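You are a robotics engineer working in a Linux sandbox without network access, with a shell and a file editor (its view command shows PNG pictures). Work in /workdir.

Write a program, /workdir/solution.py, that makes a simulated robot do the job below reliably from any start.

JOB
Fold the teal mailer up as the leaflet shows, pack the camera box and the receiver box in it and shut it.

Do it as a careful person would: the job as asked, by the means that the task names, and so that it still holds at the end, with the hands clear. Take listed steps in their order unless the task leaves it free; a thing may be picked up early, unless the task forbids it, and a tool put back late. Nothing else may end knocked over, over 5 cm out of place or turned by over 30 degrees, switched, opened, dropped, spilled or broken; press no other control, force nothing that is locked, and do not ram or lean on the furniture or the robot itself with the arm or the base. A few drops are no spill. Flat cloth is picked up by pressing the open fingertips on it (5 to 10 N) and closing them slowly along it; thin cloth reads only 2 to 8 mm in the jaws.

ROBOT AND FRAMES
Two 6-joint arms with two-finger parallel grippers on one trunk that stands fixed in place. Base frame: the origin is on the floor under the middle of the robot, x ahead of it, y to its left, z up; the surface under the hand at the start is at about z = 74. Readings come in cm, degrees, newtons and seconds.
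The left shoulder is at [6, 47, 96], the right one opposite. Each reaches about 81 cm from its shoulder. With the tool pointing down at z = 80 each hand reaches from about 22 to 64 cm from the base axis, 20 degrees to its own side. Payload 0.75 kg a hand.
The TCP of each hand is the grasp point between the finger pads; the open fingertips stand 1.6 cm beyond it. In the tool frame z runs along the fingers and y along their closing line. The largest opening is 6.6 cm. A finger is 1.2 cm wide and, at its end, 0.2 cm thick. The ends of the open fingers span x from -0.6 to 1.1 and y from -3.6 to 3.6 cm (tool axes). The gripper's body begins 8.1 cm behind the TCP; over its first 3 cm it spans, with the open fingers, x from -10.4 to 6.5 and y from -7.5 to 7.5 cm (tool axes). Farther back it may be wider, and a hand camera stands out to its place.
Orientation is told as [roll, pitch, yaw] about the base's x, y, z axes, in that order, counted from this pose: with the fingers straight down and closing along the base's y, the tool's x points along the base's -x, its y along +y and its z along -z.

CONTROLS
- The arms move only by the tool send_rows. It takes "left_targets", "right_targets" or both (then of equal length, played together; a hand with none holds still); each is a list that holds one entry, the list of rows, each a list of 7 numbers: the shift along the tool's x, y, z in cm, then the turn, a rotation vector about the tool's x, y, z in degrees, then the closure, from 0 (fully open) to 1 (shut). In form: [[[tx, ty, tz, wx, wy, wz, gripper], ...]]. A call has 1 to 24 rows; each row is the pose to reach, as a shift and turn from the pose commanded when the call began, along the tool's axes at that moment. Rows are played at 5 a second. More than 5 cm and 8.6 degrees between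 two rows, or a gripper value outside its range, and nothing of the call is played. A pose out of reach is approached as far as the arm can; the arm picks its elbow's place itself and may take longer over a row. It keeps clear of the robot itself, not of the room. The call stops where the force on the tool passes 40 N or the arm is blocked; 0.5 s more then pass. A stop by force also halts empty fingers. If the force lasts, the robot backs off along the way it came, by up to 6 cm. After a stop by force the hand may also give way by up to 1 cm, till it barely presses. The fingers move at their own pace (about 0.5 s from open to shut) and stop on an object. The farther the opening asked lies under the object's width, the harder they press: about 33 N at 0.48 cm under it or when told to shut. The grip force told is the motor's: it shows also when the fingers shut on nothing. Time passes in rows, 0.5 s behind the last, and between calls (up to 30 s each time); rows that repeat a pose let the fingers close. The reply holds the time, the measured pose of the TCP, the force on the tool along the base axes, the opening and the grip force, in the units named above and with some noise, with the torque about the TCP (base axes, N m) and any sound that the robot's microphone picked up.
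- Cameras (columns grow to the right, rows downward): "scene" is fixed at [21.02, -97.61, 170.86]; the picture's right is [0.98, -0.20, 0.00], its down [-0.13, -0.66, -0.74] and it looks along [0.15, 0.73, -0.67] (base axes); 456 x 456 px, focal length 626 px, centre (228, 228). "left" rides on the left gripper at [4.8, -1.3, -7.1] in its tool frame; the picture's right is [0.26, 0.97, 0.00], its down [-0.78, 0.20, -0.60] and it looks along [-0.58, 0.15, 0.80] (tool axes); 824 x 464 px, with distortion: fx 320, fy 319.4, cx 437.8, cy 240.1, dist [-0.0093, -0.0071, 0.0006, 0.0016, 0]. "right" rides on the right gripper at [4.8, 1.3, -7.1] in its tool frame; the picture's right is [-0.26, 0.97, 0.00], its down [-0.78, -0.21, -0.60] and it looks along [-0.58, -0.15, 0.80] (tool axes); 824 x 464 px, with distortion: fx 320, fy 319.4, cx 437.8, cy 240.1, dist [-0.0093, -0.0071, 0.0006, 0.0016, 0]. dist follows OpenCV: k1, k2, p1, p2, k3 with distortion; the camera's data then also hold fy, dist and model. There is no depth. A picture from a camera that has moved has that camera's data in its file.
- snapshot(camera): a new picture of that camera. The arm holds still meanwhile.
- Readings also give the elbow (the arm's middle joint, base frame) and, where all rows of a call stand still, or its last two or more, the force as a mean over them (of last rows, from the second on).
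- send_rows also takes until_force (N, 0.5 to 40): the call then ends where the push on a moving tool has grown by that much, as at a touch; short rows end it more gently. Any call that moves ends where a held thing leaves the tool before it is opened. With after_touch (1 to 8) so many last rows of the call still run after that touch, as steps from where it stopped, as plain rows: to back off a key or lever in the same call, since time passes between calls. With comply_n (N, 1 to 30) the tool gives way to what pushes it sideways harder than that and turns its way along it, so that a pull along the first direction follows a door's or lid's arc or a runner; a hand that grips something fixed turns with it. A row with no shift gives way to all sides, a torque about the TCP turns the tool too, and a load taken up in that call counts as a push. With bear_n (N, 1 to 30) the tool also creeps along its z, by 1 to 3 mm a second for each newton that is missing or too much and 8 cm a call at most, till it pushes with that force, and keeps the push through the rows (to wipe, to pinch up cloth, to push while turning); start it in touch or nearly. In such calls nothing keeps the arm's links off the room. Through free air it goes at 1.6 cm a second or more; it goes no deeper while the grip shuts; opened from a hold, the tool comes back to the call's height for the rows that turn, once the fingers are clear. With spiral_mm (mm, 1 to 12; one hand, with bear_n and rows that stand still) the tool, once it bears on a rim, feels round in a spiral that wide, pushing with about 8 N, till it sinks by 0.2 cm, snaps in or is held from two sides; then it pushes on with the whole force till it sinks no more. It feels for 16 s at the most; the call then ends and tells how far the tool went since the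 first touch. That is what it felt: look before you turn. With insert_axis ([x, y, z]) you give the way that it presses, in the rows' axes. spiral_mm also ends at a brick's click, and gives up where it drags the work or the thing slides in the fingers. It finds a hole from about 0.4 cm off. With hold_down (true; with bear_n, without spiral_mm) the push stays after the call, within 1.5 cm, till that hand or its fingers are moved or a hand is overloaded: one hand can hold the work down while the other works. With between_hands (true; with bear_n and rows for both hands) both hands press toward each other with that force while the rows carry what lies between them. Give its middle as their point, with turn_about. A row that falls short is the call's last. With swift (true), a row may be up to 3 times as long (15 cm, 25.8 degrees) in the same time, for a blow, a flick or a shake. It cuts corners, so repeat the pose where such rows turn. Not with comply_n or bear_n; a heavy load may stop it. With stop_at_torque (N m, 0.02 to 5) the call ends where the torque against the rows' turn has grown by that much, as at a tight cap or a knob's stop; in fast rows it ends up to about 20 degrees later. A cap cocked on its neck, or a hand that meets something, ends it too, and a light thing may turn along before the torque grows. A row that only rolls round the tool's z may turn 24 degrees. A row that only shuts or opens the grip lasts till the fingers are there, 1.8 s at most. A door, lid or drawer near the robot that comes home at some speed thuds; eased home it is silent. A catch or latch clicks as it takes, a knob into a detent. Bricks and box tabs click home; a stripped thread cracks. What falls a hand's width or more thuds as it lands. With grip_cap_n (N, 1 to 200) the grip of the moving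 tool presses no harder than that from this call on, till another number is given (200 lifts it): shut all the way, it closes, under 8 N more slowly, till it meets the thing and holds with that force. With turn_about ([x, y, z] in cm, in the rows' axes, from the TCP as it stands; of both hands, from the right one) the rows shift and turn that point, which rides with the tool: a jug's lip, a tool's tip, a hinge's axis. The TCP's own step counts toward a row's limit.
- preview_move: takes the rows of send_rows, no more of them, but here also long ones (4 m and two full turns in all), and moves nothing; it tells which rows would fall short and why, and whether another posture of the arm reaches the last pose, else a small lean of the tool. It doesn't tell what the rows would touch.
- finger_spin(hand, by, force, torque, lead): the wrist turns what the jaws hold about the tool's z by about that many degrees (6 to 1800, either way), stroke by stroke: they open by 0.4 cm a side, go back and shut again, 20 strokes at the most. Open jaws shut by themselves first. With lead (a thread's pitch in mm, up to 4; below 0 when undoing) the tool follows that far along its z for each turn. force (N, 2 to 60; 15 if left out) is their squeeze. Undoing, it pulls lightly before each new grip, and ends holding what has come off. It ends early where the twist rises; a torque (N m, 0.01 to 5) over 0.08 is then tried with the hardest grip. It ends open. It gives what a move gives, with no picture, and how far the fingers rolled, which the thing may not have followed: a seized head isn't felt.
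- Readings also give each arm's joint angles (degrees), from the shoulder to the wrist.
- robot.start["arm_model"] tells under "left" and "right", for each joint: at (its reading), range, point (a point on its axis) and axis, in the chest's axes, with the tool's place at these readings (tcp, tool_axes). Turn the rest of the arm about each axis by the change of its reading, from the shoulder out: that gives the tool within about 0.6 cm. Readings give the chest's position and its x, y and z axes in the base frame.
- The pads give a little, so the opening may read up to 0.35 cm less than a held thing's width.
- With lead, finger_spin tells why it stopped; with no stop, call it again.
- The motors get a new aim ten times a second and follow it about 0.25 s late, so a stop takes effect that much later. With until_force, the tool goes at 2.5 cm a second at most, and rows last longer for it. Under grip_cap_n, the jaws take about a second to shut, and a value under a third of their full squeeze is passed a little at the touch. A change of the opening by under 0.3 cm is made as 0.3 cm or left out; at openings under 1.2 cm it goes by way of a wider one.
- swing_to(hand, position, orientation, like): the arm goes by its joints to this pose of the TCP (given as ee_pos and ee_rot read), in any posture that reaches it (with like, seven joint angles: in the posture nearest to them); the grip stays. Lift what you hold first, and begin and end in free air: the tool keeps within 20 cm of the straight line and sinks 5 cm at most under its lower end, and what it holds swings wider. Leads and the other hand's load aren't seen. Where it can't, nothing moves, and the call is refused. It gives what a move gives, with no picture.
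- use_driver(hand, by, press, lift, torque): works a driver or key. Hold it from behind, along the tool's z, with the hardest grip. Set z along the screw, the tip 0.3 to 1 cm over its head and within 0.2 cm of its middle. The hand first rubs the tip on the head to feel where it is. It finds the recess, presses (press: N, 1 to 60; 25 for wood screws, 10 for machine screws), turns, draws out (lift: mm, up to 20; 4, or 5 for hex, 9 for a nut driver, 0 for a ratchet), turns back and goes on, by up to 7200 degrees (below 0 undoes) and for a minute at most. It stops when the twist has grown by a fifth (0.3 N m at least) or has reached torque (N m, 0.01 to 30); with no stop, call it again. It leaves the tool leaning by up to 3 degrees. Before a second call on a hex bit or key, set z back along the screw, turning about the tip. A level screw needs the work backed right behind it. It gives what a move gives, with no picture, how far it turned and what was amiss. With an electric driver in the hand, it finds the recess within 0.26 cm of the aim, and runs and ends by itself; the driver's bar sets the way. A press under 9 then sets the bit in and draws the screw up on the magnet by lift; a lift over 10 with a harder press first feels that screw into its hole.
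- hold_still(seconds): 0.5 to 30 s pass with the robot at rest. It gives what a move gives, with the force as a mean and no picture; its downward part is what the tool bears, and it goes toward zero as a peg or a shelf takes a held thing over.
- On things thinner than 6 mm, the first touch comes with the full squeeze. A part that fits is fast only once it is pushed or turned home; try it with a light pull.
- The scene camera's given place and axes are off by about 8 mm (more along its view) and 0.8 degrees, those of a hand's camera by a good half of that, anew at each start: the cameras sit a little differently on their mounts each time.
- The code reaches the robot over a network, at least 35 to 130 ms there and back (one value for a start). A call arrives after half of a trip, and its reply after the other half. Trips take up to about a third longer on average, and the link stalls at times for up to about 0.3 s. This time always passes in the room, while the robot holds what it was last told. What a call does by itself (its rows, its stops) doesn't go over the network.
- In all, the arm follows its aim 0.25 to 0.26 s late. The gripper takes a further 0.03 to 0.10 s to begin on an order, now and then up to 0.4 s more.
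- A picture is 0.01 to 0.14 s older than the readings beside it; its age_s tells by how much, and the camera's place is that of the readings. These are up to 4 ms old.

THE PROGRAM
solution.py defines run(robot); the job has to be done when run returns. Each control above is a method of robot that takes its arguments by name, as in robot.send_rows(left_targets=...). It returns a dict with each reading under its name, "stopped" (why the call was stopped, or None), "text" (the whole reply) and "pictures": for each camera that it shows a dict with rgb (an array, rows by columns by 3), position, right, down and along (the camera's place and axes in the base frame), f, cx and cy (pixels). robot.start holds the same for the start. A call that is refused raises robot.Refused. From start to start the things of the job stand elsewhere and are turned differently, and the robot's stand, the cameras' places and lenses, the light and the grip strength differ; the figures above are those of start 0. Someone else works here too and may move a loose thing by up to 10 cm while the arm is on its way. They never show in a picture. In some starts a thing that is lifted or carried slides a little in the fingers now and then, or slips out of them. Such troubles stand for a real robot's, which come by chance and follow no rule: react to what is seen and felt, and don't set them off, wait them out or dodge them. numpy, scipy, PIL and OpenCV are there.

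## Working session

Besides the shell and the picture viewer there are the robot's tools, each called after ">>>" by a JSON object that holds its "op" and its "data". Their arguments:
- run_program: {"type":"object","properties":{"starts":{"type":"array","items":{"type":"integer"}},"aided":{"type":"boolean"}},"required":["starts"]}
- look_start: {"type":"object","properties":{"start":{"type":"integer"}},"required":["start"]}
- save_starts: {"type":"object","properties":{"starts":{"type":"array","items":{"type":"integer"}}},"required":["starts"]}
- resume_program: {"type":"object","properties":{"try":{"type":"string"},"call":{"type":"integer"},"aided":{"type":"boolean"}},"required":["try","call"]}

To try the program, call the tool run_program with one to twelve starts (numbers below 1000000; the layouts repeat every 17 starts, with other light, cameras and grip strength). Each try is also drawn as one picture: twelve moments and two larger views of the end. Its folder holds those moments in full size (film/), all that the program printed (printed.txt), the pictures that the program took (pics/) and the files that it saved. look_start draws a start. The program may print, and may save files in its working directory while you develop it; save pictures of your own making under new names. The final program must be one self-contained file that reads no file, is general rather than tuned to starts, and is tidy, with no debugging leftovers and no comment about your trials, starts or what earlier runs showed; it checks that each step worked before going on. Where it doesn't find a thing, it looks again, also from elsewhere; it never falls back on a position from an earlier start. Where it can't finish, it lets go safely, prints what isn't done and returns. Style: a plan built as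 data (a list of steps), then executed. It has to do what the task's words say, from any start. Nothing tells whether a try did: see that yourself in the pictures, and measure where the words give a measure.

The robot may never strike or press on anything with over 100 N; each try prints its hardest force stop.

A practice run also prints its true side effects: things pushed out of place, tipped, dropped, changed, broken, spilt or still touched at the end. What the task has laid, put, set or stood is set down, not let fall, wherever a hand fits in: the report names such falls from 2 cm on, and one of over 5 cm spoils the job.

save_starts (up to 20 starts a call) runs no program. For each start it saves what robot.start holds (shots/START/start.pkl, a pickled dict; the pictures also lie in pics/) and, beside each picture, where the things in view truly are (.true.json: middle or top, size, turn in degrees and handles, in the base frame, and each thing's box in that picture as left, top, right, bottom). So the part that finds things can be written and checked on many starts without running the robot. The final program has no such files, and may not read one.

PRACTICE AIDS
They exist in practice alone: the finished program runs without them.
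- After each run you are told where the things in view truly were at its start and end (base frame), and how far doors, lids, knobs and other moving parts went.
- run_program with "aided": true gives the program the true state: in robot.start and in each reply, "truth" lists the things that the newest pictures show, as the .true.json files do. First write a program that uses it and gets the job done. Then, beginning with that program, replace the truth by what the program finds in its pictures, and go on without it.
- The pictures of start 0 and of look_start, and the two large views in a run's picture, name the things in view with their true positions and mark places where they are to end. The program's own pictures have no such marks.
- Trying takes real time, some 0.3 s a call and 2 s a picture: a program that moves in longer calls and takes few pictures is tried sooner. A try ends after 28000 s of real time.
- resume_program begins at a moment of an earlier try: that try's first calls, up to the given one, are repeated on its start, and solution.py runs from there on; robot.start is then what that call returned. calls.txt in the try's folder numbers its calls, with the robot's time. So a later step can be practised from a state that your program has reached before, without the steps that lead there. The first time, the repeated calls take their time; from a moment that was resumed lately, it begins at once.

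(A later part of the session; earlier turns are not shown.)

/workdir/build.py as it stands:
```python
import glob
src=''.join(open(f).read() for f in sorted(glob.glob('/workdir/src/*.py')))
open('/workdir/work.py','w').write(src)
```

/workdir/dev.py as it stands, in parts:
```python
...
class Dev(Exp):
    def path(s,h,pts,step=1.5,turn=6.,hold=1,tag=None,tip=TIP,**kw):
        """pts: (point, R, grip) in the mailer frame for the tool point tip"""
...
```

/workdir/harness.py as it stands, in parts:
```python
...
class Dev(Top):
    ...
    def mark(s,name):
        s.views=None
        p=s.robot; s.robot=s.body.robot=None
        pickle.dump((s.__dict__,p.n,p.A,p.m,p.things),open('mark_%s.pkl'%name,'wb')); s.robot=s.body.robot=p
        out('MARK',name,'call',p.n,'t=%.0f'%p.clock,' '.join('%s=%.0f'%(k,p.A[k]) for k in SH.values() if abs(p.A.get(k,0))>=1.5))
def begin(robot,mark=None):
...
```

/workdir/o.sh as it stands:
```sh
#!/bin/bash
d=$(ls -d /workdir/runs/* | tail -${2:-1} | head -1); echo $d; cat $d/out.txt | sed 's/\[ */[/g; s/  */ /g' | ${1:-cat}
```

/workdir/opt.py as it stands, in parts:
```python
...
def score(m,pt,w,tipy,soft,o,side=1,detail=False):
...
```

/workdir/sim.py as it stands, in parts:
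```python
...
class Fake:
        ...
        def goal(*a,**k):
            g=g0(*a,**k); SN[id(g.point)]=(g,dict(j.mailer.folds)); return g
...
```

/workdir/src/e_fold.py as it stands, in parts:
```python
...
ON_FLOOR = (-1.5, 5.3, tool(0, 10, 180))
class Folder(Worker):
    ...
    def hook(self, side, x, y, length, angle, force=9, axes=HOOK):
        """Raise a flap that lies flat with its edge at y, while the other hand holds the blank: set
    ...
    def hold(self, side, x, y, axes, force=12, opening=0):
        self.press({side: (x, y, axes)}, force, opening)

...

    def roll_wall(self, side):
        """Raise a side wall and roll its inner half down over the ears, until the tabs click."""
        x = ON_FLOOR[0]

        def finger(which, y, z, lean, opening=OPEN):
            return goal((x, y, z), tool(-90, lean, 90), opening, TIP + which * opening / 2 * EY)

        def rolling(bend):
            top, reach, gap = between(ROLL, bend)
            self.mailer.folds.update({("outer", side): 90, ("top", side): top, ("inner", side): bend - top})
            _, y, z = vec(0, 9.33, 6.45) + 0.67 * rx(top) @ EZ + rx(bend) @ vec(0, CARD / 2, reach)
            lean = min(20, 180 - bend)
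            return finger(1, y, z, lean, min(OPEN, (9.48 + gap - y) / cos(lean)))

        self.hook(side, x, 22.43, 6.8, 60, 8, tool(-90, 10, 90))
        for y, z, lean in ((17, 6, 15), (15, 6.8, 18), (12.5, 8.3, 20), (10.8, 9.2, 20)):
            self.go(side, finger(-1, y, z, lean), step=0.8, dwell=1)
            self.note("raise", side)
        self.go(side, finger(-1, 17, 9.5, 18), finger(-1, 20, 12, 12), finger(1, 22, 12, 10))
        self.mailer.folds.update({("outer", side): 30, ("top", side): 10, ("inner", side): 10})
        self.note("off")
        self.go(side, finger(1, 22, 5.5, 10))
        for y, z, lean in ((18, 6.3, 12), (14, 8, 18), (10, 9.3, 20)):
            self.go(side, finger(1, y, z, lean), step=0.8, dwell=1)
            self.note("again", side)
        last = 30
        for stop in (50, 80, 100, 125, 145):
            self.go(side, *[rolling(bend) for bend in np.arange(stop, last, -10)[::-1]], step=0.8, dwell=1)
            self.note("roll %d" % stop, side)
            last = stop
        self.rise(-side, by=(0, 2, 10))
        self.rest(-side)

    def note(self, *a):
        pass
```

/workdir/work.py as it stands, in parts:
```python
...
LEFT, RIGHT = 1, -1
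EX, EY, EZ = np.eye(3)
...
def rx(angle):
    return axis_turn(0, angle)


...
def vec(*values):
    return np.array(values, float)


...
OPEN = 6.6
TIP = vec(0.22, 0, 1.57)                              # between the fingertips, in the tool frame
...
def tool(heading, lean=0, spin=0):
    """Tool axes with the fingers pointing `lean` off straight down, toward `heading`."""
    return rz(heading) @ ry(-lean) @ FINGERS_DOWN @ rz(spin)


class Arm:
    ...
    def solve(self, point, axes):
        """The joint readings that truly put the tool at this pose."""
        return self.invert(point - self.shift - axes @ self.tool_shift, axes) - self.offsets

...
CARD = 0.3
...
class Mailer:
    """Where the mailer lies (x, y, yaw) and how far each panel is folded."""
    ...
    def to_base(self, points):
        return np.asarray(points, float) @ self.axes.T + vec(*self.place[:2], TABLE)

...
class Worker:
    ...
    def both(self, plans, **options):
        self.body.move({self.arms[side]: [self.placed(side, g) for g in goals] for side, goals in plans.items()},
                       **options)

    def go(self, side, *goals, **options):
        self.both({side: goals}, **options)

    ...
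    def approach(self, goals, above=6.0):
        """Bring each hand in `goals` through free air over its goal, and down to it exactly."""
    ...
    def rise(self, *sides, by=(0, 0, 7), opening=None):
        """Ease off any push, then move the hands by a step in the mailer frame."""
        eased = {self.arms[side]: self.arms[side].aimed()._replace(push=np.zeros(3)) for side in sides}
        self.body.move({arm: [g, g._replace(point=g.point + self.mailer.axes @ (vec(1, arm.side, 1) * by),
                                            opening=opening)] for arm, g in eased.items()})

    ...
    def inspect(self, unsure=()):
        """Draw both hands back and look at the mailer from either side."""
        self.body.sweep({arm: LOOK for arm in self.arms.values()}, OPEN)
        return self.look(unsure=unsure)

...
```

>>> {"op": "resume_program", "data": {"try": "068_start6", "call": 236, "aided": true}}

```text
start 6: the program ran to its end; ended at 594 s after 37 calls; force stops 0; side effects: parcel left side is still touched; parcel left inner is still touched; picture: runs/076_start6/film.png
truly, at the start (base frame, cm): teal mailer middle [33.6, 1.6, 74.1], turned -104.0 degrees; camera box middle [30.4, 32.8, 75.0], turned 107.0 degrees; teal mailer inside top [34.0, 1.5, 74.3], turned -104.0 degrees; receiver box middle [32.2, -37.0, 74.9], turned 0.0 degrees; teal mailer right wall top middle [29.7, -13.9, 74.1], turned to 0.0 degrees (shut 90.0, open 0.0); teal mailer right outer wall middle [30.5, -10.5, 74.1], turned to -0.0 degrees (shut 90.0, open 0.0); teal mailer right inner wall middle [28.8, -17.2, 74.1], turned to 0.0 degrees (shut 90.0, open 0.0); teal mailer right back ear middle [39.2, -11.7, 74.1], turned to 0.0 degrees (shut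 90.0, open 0.0); teal mailer right front ear middle [22.4, -7.4, 74.1], turned to -0.0 degrees (shut 90.0, open 0.0); teal mailer left outer wall middle [36.7, 13.7, 74.1], turned to -0.0 degrees (shut 90.0, open 0.0); teal mailer left front ear middle [28.0, 14.9, 74.1], turned to -0.0 degrees (shut 90.0, open 0.0); teal mailer left wall top middle [37.5, 17.1, 74.1], turned to 0.0 degrees (shut 90.0, open 0.0); teal mailer right lid wing middle [48.0, -12.9, 74.1], turned to 0.0 degrees (shut 90.0, open 0.0); teal mailer back wall middle [42.1, -0.6, 74.1], turned to -0.0 degrees (shut 90.0, open 0.0); teal mailer left inner wall middle [38.4, 20.4, 74.1], turned to 0.0 degrees (shut 90.0, open 0.0); teal mailer front wall middle [25.1, 3.8, 74.1], turned to 0.0 degrees (shut 90.0, open 0.0)
truly, at the end (base frame, cm): teal mailer middle [37.6, 1.3, 74.2], turned -90.0 degrees; camera box middle [30.4, 32.8, 75.0], turned 107.0 degrees; teal mailer inside top [38.0, 1.3, 74.3], turned -90.0 degrees; receiver box middle [32.2, -37.0, 74.9], turned 0.0 degrees; teal mailer left front ear middle [34.3, 10.3, 77.3], turned to 89.5 degrees (shut 90.0, open 0.0); teal mailer left outer wall middle [37.6, 10.6, 77.3], turned to 89.7 degrees (shut 90.0, open 0.0); teal mailer left inner wall middle [37.6, 9.3, 77.9], turned to 115.7 degrees (shut 90.0, open 0.0); teal mailer left wall top middle [37.6, 10.3, 80.7], turned to 49.0 degrees (shut 90.0, open 0.0); teal mailer left back ear middle [41.2, 10.3, 77.5], turned to 89.5 degrees (shut 90.0, open 0.0); teal mailer front wall middle [31.8, 1.2, 77.3], turned to 87.4 degrees (shut 90.0, open 0.0); teal mailer back wall middle [43.7, 1.3, 77.3], turned to 81.3 degrees (shut 90.0, open 0.0); teal mailer left lid wing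 middle [45.0, 11.8, 85.8], turned to 0.0 degrees (shut 90.0, open 0.0); teal mailer lid middle [45.0, 1.3, 85.8], turned to -0.1 degrees (shut 90.0, open 0.0); teal mailer right front ear middle [34.3, -8.1, 77.3], turned to 82.1 degrees (shut 90.0, open 0.0); teal mailer right back ear middle [41.2, -8.0, 77.5], turned to 83.6 degrees (shut 90.0, open 0.0); teal mailer right outer wall middle [37.6, -11.2, 74.2], turned to 0.2 degrees (shut 90.0, open 0.0)
truly, parts that move: teal mailer right wall top turns from 90 (shut) to 0 (open) degrees: 0 at the start, -0.1 to 0 on the way, -0.1 at the end; teal mailer right outer wall turns from 90 (shut) to 0 (open) degrees: -0 at the start, -0 to 0.7 on the way, 0.2 at the end; teal mailer right inner wall turns from 90 (shut) to 0 (open) degrees: 0 at the start, 0 to 0.3 on the way, 0.3 at the end; teal mailer right back ear turns from 90 (shut) to 0 (open) degrees: 0 at the start, 0 to 83.8 on the way, 83.6 at the end; teal mailer right front ear turns from 90 (shut) to 0 (open) degrees: -0 at the start, -0 to 82.3 on the way, 82.1 at the end; teal mailer left outer wall turns from 90 (shut) to 0 (open) degrees: -0 at the start, -0.1 to 90.5 on the way, 89.7 at the end; teal mailer left front ear turns from 90 (shut) to 0 (open) degrees: -0 at the start, -0 to 90 on the way, 89.5 at the end; teal mailer left wall top turns from 90 (shut) to 0 (open) degrees: 0 at the start, -0.1 to 60.6 on the way, 49 at the end
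```

```bash
cd /workdir && ./o.sh
```

```text
/workdir/runs/076_start6
248 at l tip[-1.7 22.4 0.2] e[-0.3 0. 0.1] F[-4 11 2] w6.61/1 Lo=0 Li=0 M=(37.7,0.1,74.1,1.0,0)
249 arc l tip[-1.7 19.8 5.6] e[-0.2 0.7 -0.5] F[-2 8 4] w6.61/0 Lt=13 Li=43
250 raise l tip[-1.7 14.1 6.7] e[-0.2 0.3 -0.2] F[-5 5 2] w6.61/0 Lo=14 Lt=15 Li=42
251 raise l tip[-1.6 12.4 7.5] e[-0.1 0.6 -0.3] F[-3 6 1] w6.61/0 Lo=18 Lt=17 B=80 Li=58
252 raise l tip[-1.5 9.8 9.2] e[-0. 0.4 -0.2] F[-5 7 2] w6.61/1 Lo=37 Lt=16 Li=63
253 raise l tip[-1.5 8. 10.2] e[-0. 0.3 -0.1] F[-4 6 1] w6.61/0 Lo=52 Lt=15 Li=58
254 off Lt=5 Li=30
256 again l tip[-1.6 21.5 5.6] e[-0.1 0.2 0. ] F[-5 5 4] w6.58/0 Lo=17 Lt=9 Li=48
257 again l tip[-1.3 17.5 6.8] e[0.2 0.3 -0.2] F[-3 4 4] w6.58/0 Lo=36 Lt=12 Li=54
258 again l tip[-1.4 13.5 8.1] e[0.1 0.4 -0.1] F[-2 5 3] w6.58/0 Lo=62 LFe=86 Lt=13 Li=53
259 roll 50 l tip[-1.3 9.5 8.3] e[0.2 0.3 0.1] F[-4 4 2] w5.53/0 Lo=86 LFe=89 Lt=11 Li=47 F=87 LBe=89
260 roll 80 l tip[-1.3 8. 6.7] e[0.2 0.2 0.1] F[-4 5 5] w6.19/0 Lo=90 LFe=90 Lt=18 Li=66 LBe=90
261 roll 100 l tip[-1.4 7.1 5.2] e[0.1 -0. 0.2] F[-3 4 4] w5.92/0 Lt=17 Li=87
262 roll 125 l tip[-1.5 7.3 3.5] e[-0. -0.1 0.2] F[2 -1 4] w5.04/0 Lo=89 LFe=89 Lt=16 Li=111 LBe=89
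263 roll 145 l tip[-1.6 7.7 2.6] e[-0.1 -0.1 0.2] F[1 -3 4] w3.74/1 Lo=90 LFe=90 Lt=15 B=81 Li=130 LBe=90
MARK 145 call 266 t=584 Lo=90 Lt=13 Li=131 LFe=90 RFe=82 LBe=90 RBe=84 F=87 B=81
267 shut l tip[-1.6 9.2 2.6] e[-0.1 0.2 0. ] F[-3 4 2] w1.05/11 Lt=53 Li=124 M=(37.8,0.6,74.4,1.0,1)
268 down l tip[-1.6 9.2 2.2] e[-0.1 0.2 -0.3] F[0 1 3] w0.84/13 Lt=58 Li=122 M=(37.7,0.5,74.1,1.0,0)
269 down l tip[-1.6 9.2 2.2] e[-0.1 0.2 -0.2] F[-3 6 13] w0.84/13 Lt=59 Li=120
270 down l tip[-1.6 9.2 2. ] e[-0.1 0.2 -0.3] F[-1 0 15] w0.88/13 Lt=60
271 down l tip[-1.7 9.2 1.6] e[-0.2 0.2 -0.6] F[1 0 16] w0.88/14 Ro=1 Li=119 M=(37.7,0.5,74.2,1.0,0)
272 down l tip[-1.7 9.2 1.1] e[-0.2 0.2 -0.9] F[3 -5 17] w0.88/15 Lt=61
273 open l tip[-1.8 9.2 1. ] e[-0.3 0.2 -0.8] F[4 -5 -3] w2.48/1 Ro=0 Lt=49 Li=116 M=(37.6,1.3,74.2,0.0,0)
```

```bash
cd /workdir && cat > t17.py <<'E'
from opt import *
for o in ((-79,63,30),(-79,63,-30),(-75,62,-30),(-79,60,-35),(-85,62,-35)):
    R=tool(*o); print(o,'c',R[:,1]*4,'x',R[:,0],'d',R[:,2])
m=Mailer((37.2,0,0)); m.folds.update({'front':88,'back':82,**{(e,s):86 for e in('front ear','back ear') for s in (1,-1)}})
a=ARMS[1]
for pt,lean in (((-4,22.5,4.5),50),((-4,14,8),58),((-4,6.3,7.9),62),((-4,8,7),62)):
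  for sp in (30,-30):
    o=(-79,lean,sp); R=tool(*o); q=a.solve(m.to_base(pt)-R@(TIP),R)
    print(pt,o,q.round().astype(int),score(m,vec(*pt),0,0,[('inner',1),'floor'],o,1,True))
E
python3 t17.py
```

```text
(-79, 63, 30) c [ 3.57 -0.23  1.78] x [ 0.42  0.48 -0.77] d [ 0.17 -0.87 -0.45]
(-79, 63, -30) c [ 3.23  1.55 -1.78] x [-0.57  0.29 -0.77] d [ 0.17 -0.87 -0.45]
(-75, 62, -30) c [ 3.1   1.8  -1.77] x [-0.59  0.26 -0.76] d [ 0.23 -0.85 -0.47]
(-79, 60, -35) c [ 3.    1.75 -1.99] x [-0.64  0.29 -0.71] d [ 0.17 -0.85 -0.5 ]
(-85, 62, -35) c [ 3.17  1.36 -2.03] x [-0.6   0.33 -0.72] d [ 0.08 -0.88 -0.47]
(-4, 22.5, 4.5) (-79, 50, 30) [ 19  23 141 106  44 170] {'lim': 0.5}
(-4, 22.5, 4.5) (-79, 50, -30) [  19   23  141  106   44 -129] {}
(-4, 14, 8) (-79, 58, 30) [ 33  22 136 120  45 172] -1.0725911241261414
(-4, 14, 8) (-79, 58, -30) [  32   23  136  119   45 -127] {}
(-4, 6.3, 7.9) (-79, 62, 30) [ 43  29 126 131  43 171] {'lim': 0.3}
(-4, 6.3, 7.9) (-79, 62, -30) [  43   29  126  131   43 -129] {}
(-4, 8, 7) (-79, 62, 30) [ 41  30 129 131  46 168] {'lim': 0.9}
(-4, 8, 7) (-79, 62, -30) [  41   30  128  131   46 -131] {}
```

```bash
cd /workdir && cp src/e_fold.py old/e_fold_076.py && python3 - <<'E'
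s=open('src/e_fold.py').read()
i=s.index('    def roll_wall'); k=s.index('    def note(')
s=s[:i]+'''    def roll_wall(self, side):
        """Raise a side wall and bend its inner half over the ears, while the other hand holds the floor."""
        def lifting(y, z, lean):
            return goal((ON_FLOOR[0], y, z), tool(-90, lean, 90), OPEN, TIP - OPEN / 2 * EY)

        def bending(y, z, lean, outer, bend):
            self.mailer.folds.update({("outer", side): outer, ("top", side): bend / 4, ("inner", side): bend * 0.75})
            return goal((-3.8, y, z), tool(-85, lean, -40), 0)

        self.hook(side, ON_FLOOR[0], 22.43, 6.8, 60, 8, tool(-90, 10, 90))
        self.go(side, lifting(17, 6, 15), lifting(15, 6.8, 18), lifting(12.5, 8.3, 20), lifting(10.8, 9.2, 20), step=0.8, dwell=1)
        self.note("raise", side)
        self.go(side, lifting(17, 9, 15), lifting(24, 13, 10))
        self.approach({side: bending(22.5, 4.8, 45, 22, 30)}, above=8)
        self.note("off")
        for step in ((18, 5.3, 48, 25, 45), (14, 7.4, 52, 55, 45), (10.3, 8.7, 56, 78, 45), (7.8, 8.8, 60, 90, 50), (6.0, 8.3, 62, 90, 68)):
            self.go(side, bending(*step), step=0.8, dwell=1)
            self.note("bend", side)

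    def lock_wall(self, side):
        """Push the inner wall home with the far hand, and press the ridge down until the tabs click."""
        def pushing(bend, reach=5.2, push=0):
            top = np.interp(bend, (150, 180), (20, 60))
            self.mailer.folds.update({("top", side): top, ("inner", side): bend - top})
            _, y, z = vec(0, 9.33, 6.45) + 0.67 * rx(top) @ EZ + rx(bend) @ vec(0, CARD / 2 + 0.1, reach)
            return goal((-0.8, -y, z), tool(-90, np.interp(bend, (90, 180), (20, 30)), 90), 0, push=(0, -push, 0))

        def backing(y, z, inward=0, down=0):
            return goal((0.5, y, z), tool(-85, 62, -40), 5.5, TIP + (-0.5, 2.75, 0), (0, -inward, -down))

        self.rise(-side, by=(0, 0.5, 10))
        over = pushing(68, 4.6)
        self.go(-side, over._replace(point=over.point + 1.5 * EZ), over, pushing(85, 4.9), pushing(100), step=1, dwell=1)
        self.note("over", -side)
        self.go(side, backing(10.5, 6.2), backing(10.3, 5.3), backing(9.5, 5.3), step=0.7, dwell=1)
        self.note("back", side)
        self.go(-side, *[pushing(bend) for bend in range(110, 151, 10)], step=0.7, dwell=1)
        self.note("push", -side)
        for bend, force in ((165, 3), (175, 6), (180, 9)):
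            self.both({-side: [pushing(bend, push=force)], side: [backing(9.5, 5.2, force)]}, step=0.4, dwell=1)
            self.note("home", -side)
        for z, force in ((4.4, 4), (4.1, 10), (3.9, 15), (3.8, 20)):
            self.both({-side: [pushing(180, push=6)], side: [backing(9.5, z, 6, force)]}, step=0.4, dwell=1)
            self.note("press", side)
        self.both({-side: [pushing(150)], side: [backing(10, 6)]})
        self.note("off")
        self.rise(-side, by=(0, 3, 9))
        self.rise(side, by=(0, 5, 5))
        self.note("clear")

'''+s[k:]
import re
s=re.sub(r"ROLL = .*\n","",s)
open('src/e_fold.py','w').write(s)
E
python3 build.py; cat > solution.py <<'E'
import sys; sys.path.insert(0,'/workdir')
from harness import *
@guarded
def run(robot):
    j=begin(robot,'068_start6:ears')
    j.mailer.folds.update({'front':88,'back':81})
    for side in (LEFT,):
        j.hold(-side,*ON_FLOOR)
        j.roll_wall(side); j.mark('bent%d'%side)
        j.lock_wall(side); j.inspect(); j.mailer.folds.update({'front':88,'back':81}); j.mark('wall%d'%side)
E
python3 sim.py
```

```text
roll_wall:905 run:9 {hands tip/rail: 2.4}
lock_wall:931 run:10 {hands finger/rail: 2.2}
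lock_wall:934 run:10 {hands finger/rail: 1.2, hands tip/finger: 0.7}
lock_wall:937 run:10 {hands finger/rail: 1.5, hands tip/finger: 0.7}
lock_wall:939 run:10 {hands finger/rail: 2.1}
rise:684 lock_wall:941 run:10 {hands finger/rail: 2.1}
calls 32 rows 299
```

```bash
cd /workdir && cat solution.py && cat src/e_fold.py && cat harness.py
```

```text
import sys; sys.path.insert(0,'/workdir')
from harness import *
@guarded
def run(robot):
    j=begin(robot,'068_start6:ears')
    j.mailer.folds.update({'front':88,'back':81})
    for side in (LEFT,):
        j.hold(-side,*ON_FLOOR)
        j.roll_wall(side); j.mark('bent%d'%side)
        j.lock_wall(side); j.inspect(); j.mailer.folds.update({'front':88,'back':81}); j.mark('wall%d'%side)


# ------------------------------------------------------------------------------------ folding

WALL_FOLDS = {
    "back": (1, -32, ((0, 70, 105, 140), (58, 14, -35, -76)), (8.4, 5, tool(-90, 15, -90)), (0, 18.5, tool(-90, 18, -90))),
    "front": (-1, 38, ((0, 15, 30, 50, 75, 100, 125, 145, 162), (73, 78, 75, 60, 30, -5, -25, -42, -50)),
              (-8.4, 5, tool(-90, 15, -90)), (0, 18.5, tool(-90, 18, -90))),
}
ENDS = {"back": 1, "front": -1}
EAR_PUSH = {-45: (-108, 52, 0), 20: (-100, 52, 0), 90: (-78, 52, 0), 145: (-70, 54, -10)}
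EAR_GRIPS = {"back": {90: (35, 90)}, "front": {0: (0, -90), 55: (-18, -90), 105: (-18, -90), 143: (3, -90)}}
HOOK = tool(-90, 10, -90)
FAR_SIDE = (0, 18.5, tool(-90, 15, 0), 12, OPEN)
ON_FLOOR = (-1.5, 5.3, tool(0, 10, 180))


class Folder(Worker):

    def press(self, goals, force=10, opening=0):
        """Pin the card to the table with the fingertips, at (x, y, axes) for each side."""
        down = {side: goal((x, y, CARD), axes, opening, lowest_tip(axes)) for side, (x, y, axes) in goals.items()}
        self.approach({side: g._replace(point=g.point + 1.2 * EZ) for side, g in down.items()})
        self.body.move({self.arms[side]: [self.placed(side, g), self.placed(side, g._replace(push=-force * EZ))]
                        for side, g in down.items()}, step=0.5)

    def hook(self, side, x, y, length, angle, force=9, axes=HOOK):
        """Raise a flap that lies flat with its edge at y, while the other hand holds the blank: set
        a fingertip on the table, push it against the edge and follow the edge's arc."""
        pad = lowest_tip(axes, np.sign(axes[1, 1]) * OPEN / 2)
        edge = vec(x, y, 0.05)

        def at(point, push=(0, 0, 0)):
            return goal(point, axes, OPEN, pad, push)

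        start = edge + 0.6 * EY
        self.approach({side: at(start + EZ)})
        self.go(side, at(start), at(start, -3 * EZ), step=0.4, dwell=1)
        edge[2] = self.tip_at(side, pad)[2]
        self.go(side, at(edge, -2 * EZ - force * EY), at(edge, -force * EY), step=0.15, dwell=2)
        self.note("at", side, pad)
        self.go(side, *[at(edge + length * (rx(a) @ EY - EY), -force * rx(a) @ EY)
                        for a in np.arange(angle, 0, -17 / length)[::-1]])
        self.note("arc", side, pad)

    def slide(self, place, spot=(-2.5, 13.5), force=8, twist=10):
        """Pin both outer walls and slide the blank to a new place."""
        def upright(side):
            reach = self.mailer.to_base((spot[0], side * spot[1], 0)) - self.arms[side].shoulder
            lean = np.degrees(np.arcsin(np.clip((np.hypot(*reach[:2]) - 53) / 20, 0, 0.7)))
            return tool(side * (bearing(reach) - self.mailer.place[2]), lean, side * bearing(reach) + twist)

        self.press({side: (*spot, upright(side)) for side in self.arms}, force)
        start, paths = self.mailer.place.copy(), {side: [] for side in self.arms}
        way = np.array(place) - start
        for share in np.linspace(0, 1, 3 + int(max(np.hypot(*way[:2]) / 0.7, abs(way[2]) / 2.5))):
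            self.mailer.place = start + share * way
            for side, path in paths.items():
                axes = upright(side)
                path.append(self.placed(side, goal((*spot, CARD), axes, 0, lowest_tip(axes), -force * EZ)))
        for path in paths.values():
            for k in range(1, len(path)):
                heading = path[k].point - path[k - 1].point
                path[k] = path[k]._replace(push=path[k].push + 0.6 * force * heading / (np.linalg.norm(heading) + 0.01))
        self.body.move({self.arms[side]: path for side, path in paths.items()}, dwell=1)
        self.note("slid", LEFT), self.note("slid", RIGHT)
        self.rise(LEFT, RIGHT)

    def hold(self, side, x, y, axes, force=12, opening=0):
        self.press({side: (x, y, axes)}, force, opening)

    def fold_wall(self, side, wall):
        """Pinch an ear of the front or back wall and crease the wall far over by it, so that it
        springs back to upright."""
        end, slant, ear_path, holder, steady = WALL_FOLDS[wall]
        hinge = vec(5.65 * end, 0, CARD / 2)

        def pinching(angle, opening=0.0, back=0.0):
            self.mailer.folds.update({wall: min(angle, 147), (wall + " ear", side): np.interp(angle, *ear_path)})
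            ear = ry(-end * angle) @ rx(np.interp(angle, *ear_path))
            axes = ear @ rz(slant) @ tool(-90, 90, -90)
            point = hinge + ry(-end * angle) @ vec(3 * end, 9, 0) + 2.2 * ear[:, 1]
            return goal(point - back * axes[:, 2], axes, opening, TIP + max(opening - 0.8, 0) / 2 * EY)

        self.hold(-side, *holder)
        self.hook(side, 8.4 * end, 14.15, 5.15, 45)
        self.rise(side, by=(0, 2.5, 0))
        jaws = pinching(0, OPEN)
        pad = lowest_tip(jaws.axes, OPEN / 2)
        self.go(side, goal((8.8 * end, 15.3, 1.5), jaws.axes, OPEN, pad), goal((8.8 * end, 15.3, 0.35), jaws.axes, OPEN, pad), dwell=1)
        self.note("low", side, pad)
        self.go(side, goal((8.8 * end, 11.7, 0.35), jaws.axes, OPEN, pad), step=0.5)
        self.note("in", side, pad)
        self.mailer.folds[wall + " ear", side] = ear_path[1][0]
        self.go(side, jaws, step=0.5, dwell=1)
        self.note("open", side, pad)
        assert self.robot.m is None or self.robot.A.get('LFe' if end < 0 else 'LBe', 50) > 30
        self.go(side, pinching(0, 0.8), pinching(0), step=0.4, dwell=2)
        self.note("shut", side)
        self.rise(-side)
        self.hold(-side, *steady, force=8)

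        for stop in (45, 90, 135, 160):
            self.go(side, *[pinching(a) for a in range(int(stop - 40 if stop < 150 else 140), stop + 1, 5)], dwell=1)
            self.note("up %d" % stop, side)
        self.robot.hold_still(seconds=30)
        self.note("held", side)
        self.go(side, *[pinching(a) for a in range(155, 94, -5)], dwell=1)
        self.note("back", side)
        self.go(side, pinching(95)._replace(opening=2.5), pinching(90, back=7)._replace(opening=2.5))
        self.note("off", side)
        self.rise(-side)

    def on_ear(self, side, wall, wall_angle, angle, reach, height):
        """A point on a standing ear, and the ear's axes."""
        end = ENDS[wall]
        standing = ry(-end * wall_angle)
        ear = standing @ rx(angle)
        return vec(5.65 * end, 0, CARD / 2) + standing @ vec(height * end, 9, 0) + reach * ear[:, 1], ear

    def push_ear(self, side, wall="back", most=145):
        """Push an ear far round with the shut fingers, so that it springs back to square."""
        def pushing(angle, back=0.0):
            self.mailer.folds[wall + " ear", side] = max(angle, rests)
            point, ear = self.on_ear(side, wall, self.mailer.folds[wall], angle, 4.0, 1.7)
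            axes = tool(*between(EAR_PUSH, angle))
            return goal(point - 0.5 * ear[:, 2] - back * axes[:, 2], axes, 0)

        rests = self.mailer.folds[wall + " ear", side]
        first = min(rests, 60) - 35
        self.approach({side: pushing(first, 5)}, above=1.5)
        last = first
        for stop in (40, 90, most):
            self.go(side, *[pushing(a) for a in np.arange(stop, last - 1, -10)[::-1]], dwell=1)
            self.note("ear %d" % stop, side)
            last = stop
        self.robot.hold_still(seconds=8)
        rests = 86
        self.go(side, *[pushing(a) for a in range(most - 10, 59, -10)], pushing(60, 6))
        self.note("off")

    def square_ear(self, side, wall, most=90):
        """Pinch a standing ear, crease it by turning the hand, and leave it square with its wall upright."""
        def pinching(wall_angle, angle, opening=0.0, back=0.0):
            self.mailer.folds.update({wall: wall_angle, (wall + " ear", side): angle})
            point, ear = self.on_ear(side, wall, wall_angle, angle, 3.2, 3.6)
            lean, spin = between(EAR_GRIPS[wall], angle)
            axes = ear @ rz(ENDS[wall] * (lean - 90)) @ tool(-90, 90, spin)
            return goal(point - back * axes[:, 2], axes, opening)

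        standing, first = self.mailer.folds[wall], self.mailer.folds[wall + " ear", side]
        self.approach({side: pinching(standing, first, 5, 4)}, above=3)
        self.go(side, pinching(standing, first, 5), pinching(standing, first, 0.8), pinching(standing, first), step=1, dwell=2)
        self.note("shut", side)
        if most > 90:
            self.go(side, *[pinching(86, a) for a in np.arange(most, first, -10)[::-1]], dwell=1)
            self.note("over", side)
            self.robot.hold_still(seconds=8)
            self.go(side, *[pinching(86, a) for a in range(most - 10, 90, -10)])
        self.go(side, pinching(93, 92), dwell=2)
        self.note("square", side)
        self.go(side, pinching(92, 92, 2), pinching(88, 88, 2.5, 6))
        self.note("off")

    def roll_wall(self, side):
        """Raise a side wall and bend its inner half over the ears, while the other hand holds the floor."""
        def lifting(y, z, lean):
            return goal((ON_FLOOR[0], y, z), tool(-90, lean, 90), OPEN, TIP - OPEN / 2 * EY)

        def bending(y, z, lean, outer, bend):
            self.mailer.folds.update({("outer", side): outer, ("top", side): bend / 4, ("inner", side): bend * 0.75})
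            return goal((-3.8, y, z), tool(-85, lean, -40), 0)

        self.hook(side, ON_FLOOR[0], 22.43, 6.8, 60, 8, tool(-90, 10, 90))
        self.go(side, lifting(17, 6, 15), lifting(15, 6.8, 18), lifting(12.5, 8.3, 20), lifting(10.8, 9.2, 20), step=0.8, dwell=1)
        self.note("raise", side)
        self.go(side, lifting(17, 9, 15), lifting(24, 13, 10))
        self.approach({side: bending(22.5, 4.8, 45, 22, 30)}, above=8)
        self.note("off")
        for step in ((18, 5.3, 48, 25, 45), (14, 7.4, 52, 55, 45), (10.3, 8.7, 56, 78, 45), (7.8, 8.8, 60, 90, 50), (6.0, 8.3, 62, 90, 68)):
            self.go(side, bending(*step), step=0.8, dwell=1)
            self.note("bend", side)

    def lock_wall(self, side):
        """Push the inner wall home with the far hand, and press the ridge down until the tabs click."""
        def pushing(bend, reach=5.2, push=0):
            top = np.interp(bend, (150, 180), (20, 60))
            self.mailer.folds.update({("top", side): top, ("inner", side): bend - top})
            _, y, z = vec(0, 9.33, 6.45) + 0.67 * rx(top) @ EZ + rx(bend) @ vec(0, CARD / 2 + 0.1, reach)
            return goal((-0.8, -y, z), tool(-90, np.interp(bend, (90, 180), (20, 30)), 90), 0, push=(0, -push, 0))

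        def backing(y, z, inward=0, down=0):
            return goal((0.5, y, z), tool(-85, 62, -40), 5.5, TIP + (-0.5, 2.75, 0), (0, -inward, -down))

        self.rise(-side, by=(0, 0.5, 10))
        over = pushing(68, 4.6)
        self.go(-side, over._replace(point=over.point + 1.5 * EZ), over, pushing(85, 4.9), pushing(100), step=1, dwell=1)
        self.note("over", -side)
        self.go(side, backing(10.5, 6.2), backing(10.3, 5.3), backing(9.5, 5.3), step=0.7, dwell=1)
        self.note("back", side)
        self.go(-side, *[pushing(bend) for bend in range(110, 151, 10)], step=0.7, dwell=1)
        self.note("push", -side)
        for bend, force in ((165, 3), (175, 6), (180, 9)):
            self.both({-side: [pushing(bend, push=force)], side: [backing(9.5, 5.2, force)]}, step=0.4, dwell=1)
            self.note("home", -side)
        for z, force in ((4.4, 4), (4.1, 10), (3.9, 15), (3.8, 20)):
            self.both({-side: [pushing(180, push=6)], side: [backing(9.5, z, 6, force)]}, step=0.4, dwell=1)
            self.note("press", side)
        self.both({-side: [pushing(150)], side: [backing(10, 6)]})
        self.note("off")
        self.rise(-side, by=(0, 3, 9))
        self.rise(side, by=(0, 5, 5))
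        self.note("clear")

    def note(self, *a):
        pass
import pickle,sys,os,time,warnings,traceback
warnings.simplefilter('ignore')
import work
from work import *
np.set_printoptions(precision=2,suppress=True,linewidth=200)
Top=[c for c in vars(work).values() if isinstance(c,type) and issubclass(c,Worker)][-1]
def out(*a):
    with open('out.txt','a') as f: print(*a,file=f)
SH={'left outer wall':'Lo','left wall top':'Lt','left inner wall':'Li','right outer wall':'Ro','right wall top':'Rt','right inner wall':'Ri','left front ear':'LFe','right front ear':'RFe','left back ear':'LBe','right back ear':'RBe','front wall':'F','back wall':'B','lid':'Lid','tuck flap':'T','left lid wing':'Lw','right lid wing':'Rw'}
KEY={'F':'front','B':'back','Lid':'lid','T':'tuck'}
for p,s in (('L',1),('R',-1)): KEY.update({p+k:(n,s) for k,n in dict(o='outer',t='top',i='inner',Fe='front ear',Be='back ear',w='wing').items()})
SHORT={v:k for k,v in KEY.items()}
KNOWN={'stops so far','stopped','text','clock','chest position','chest axes','truth','pictures'}|{h+'_'+k for h in ('left','right') for k in ('ee_pos','ee_rot','force','mean force','torque','gripper_width','finger_force','joint angles','elbow')}
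class Proxy:
    def __init__(s,r): s.r=r; s.start=r.start; s.Refused=r.Refused; s.n=0; s.A={}; s.m=None; s.things={}; s.fresh=set(); s.see(r.start); s.job=None
    def see(s,r):
        s.clock=r.get('clock',0); s.fresh=set()
        for t in r.get('truth',[]):
            if t['name']=='teal mailer': s.m=t
            elif 'now' in t: s.A[SH[t['name'][12:]]]=t['now']; s.fresh.add(SH[t['name'][12:]])
            else: s.things[t['name']]=t
        if s.m:
            M=Mailer((*s.m['centre'][:2],s.m['yaw']+90)); T={SH[t['name'][12:]]:t for t in r.get('truth',[]) if 'now' in t}
            for w,e,C in (('B',1,('Lid','LBe','RBe')),('F',-1,('LFe','RFe'))):
                E=[]
                for c in C:
                    if w in s.fresh or c not in T or (E and 'Lid' in T and w=='B'): continue
                    p=M.from_base(T[c]['centre']); a=T[c]['now']
                    own=np.degrees(np.arctan2(5.5*sin(a),6.3+5.5*cos(a)) if c=='Lid' else np.arctan2(2.47*sin(a),3.06))
                    E.append(np.degrees(np.arctan2(p[2]-.15,e*p[0]-5.65))-own)
                if E and abs(np.mean(E)-s.A.get(w,0))>2.5 and s.m['tilt']<1: s.A[w]=round(float(np.mean(E)),1)
    def __getattr__(s,k):
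        def f(**kw):
            r=getattr(s.r,k)(**kw); s.n+=1; s.see(r)
            if k!="preview_move":
              for kk,v in r.items():
                if kk not in KNOWN and 'allow a turn' not in kk and v: out('   NOTE',s.n,kk,':',str(v)[:100])
            if r.get('stopped'): out('   STOP',s.n,r['stopped'])
            if k=='send_rows' and s.job:
                with open('log.pkl','ab') as f: pickle.dump(dict(n=s.n,clock=s.clock,A=dict(s.A),m=s.m,arms={a.name:(a.aim,a.slack,a.trim,a.push,np.delete(r[a.name+'_joint angles'],2),r[a.name+'_force'],a.name+'_targets' in kw) for a in s.job.arms.values()}),f)
            return r
        return f
class Dev(Top):
    last={}
    def note(s,tag,side=None,tip=None):
        p=s.robot; t=''
        if side:
            a=s.arms[side]; r=s.body.reply; M=vec(1,side,1); tip=TIP if tip is None else tip
            t='%s tip%s e%s F%s w%.2f/%.0f'%(a.name[0],np.round(s.tip_at(side,tip),1),np.round(M*(s.mailer.axes.T@(a.at()-a.aimed().point)),1),np.round(M*(s.mailer.axes.T@r[a.name+'_force'])).astype(int),r[a.name+'_gripper_width'],r[a.name+'_finger_force'])
        now={k:round(v) for k,v in p.A.items()}
        if p.m: now['M']=(*p.m['centre'],p.m['yaw']+90,p.m['tilt'])
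        out(p.n,tag,t,' '.join('%s=%s'%(k,str(v).replace(' ','')) for k,v in now.items() if v!=s.last.get(k,0))); s.last=now
    def truth(s):
        """aided: take the mailer's state from the truth"""
        p=s.robot
        if p.m is None: return
        new=vec(*p.m['centre'][:2],p.m['yaw']+90)
        if not hasattr(s,'dtruth'): s.dtruth=s.mailer.place-new
        if np.abs((new+s.dtruth-s.mailer.place)/[1,1,5]).max()>.12: s.mailer.place=new+s.dtruth
        for k,v in p.A.items(): s.mailer.folds[KEY[k]]=v
    def look(s,*sides,**k):
        before=Mailer(s.mailer.place,s.mailer.folds); t=time.process_time(); n=super().look(*sides,**k); p=s.robot
        pickle.dump(dict(mailer=before,k=k,A=dict(p.A),m=p.m,views=[(v.rgb.astype(np.uint8),v.lens,v.distortion,v.origin,v.axes) for v in s.views]),open('look_%d.pkl'%p.n,'wb'))
        tr='' if not p.m else np.round(s.mailer.place-vec(*p.m['centre'][:2],p.m['yaw']+90),1)
        out(p.n,'look',np.round(s.mailer.place,1),'d',tr,'n',n,' '.join('%s=%.0f/%.0f'%(SHORT[k],v,p.A.get(SHORT[k],-99)) for k,v in s.mailer.folds.items() if v),'%.1fs'%(time.process_time()-t))
        return n
    def mark(s,name):
        s.views=None
        p=s.robot; s.robot=s.body.robot=None
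        pickle.dump((s.__dict__,p.n,p.A,p.m,p.things),open('mark_%s.pkl'%name,'wb')); s.robot=s.body.robot=p
        out('MARK',name,'call',p.n,'t=%.0f'%p.clock,' '.join('%s=%.0f'%(k,p.A[k]) for k in SH.values() if abs(p.A.get(k,0))>=1.5))
def begin(robot,mark=None):
    p=Proxy(robot)
    if mark and (robot.start.get('clock',0)>1 or type(robot).__name__=='Fake'):
        run,name=mark.split(':'); j=Dev.__new__(Dev)
        j.__dict__,p.n,p.A,p.m,p.things=pickle.load(open('/workdir/runs/%s/mark_%s.pkl'%(run,name),'rb'))
        j.robot=j.body.robot=p; j.resumed=True; j.body.take(j.body.reply)
    else: j=Dev(p); j.resumed=False
    p.job=j
    if type(robot).__name__=='Fake': robot.attach(j)
    return j
def guarded(f):
    def run(robot):
        try: f(robot)
        except Exception as e:
            if type(robot).__name__=='Fake': raise
            out('EXC',repr(e)[:300],[(x.name,x.lineno) for x in traceback.extract_tb(e.__traceback__)][1:])
    return run
def readlog(f):
    L=[]
    with open(f,'rb') as h:
        while True:
            try: L.append(pickle.load(h))
            except EOFError: return L
```

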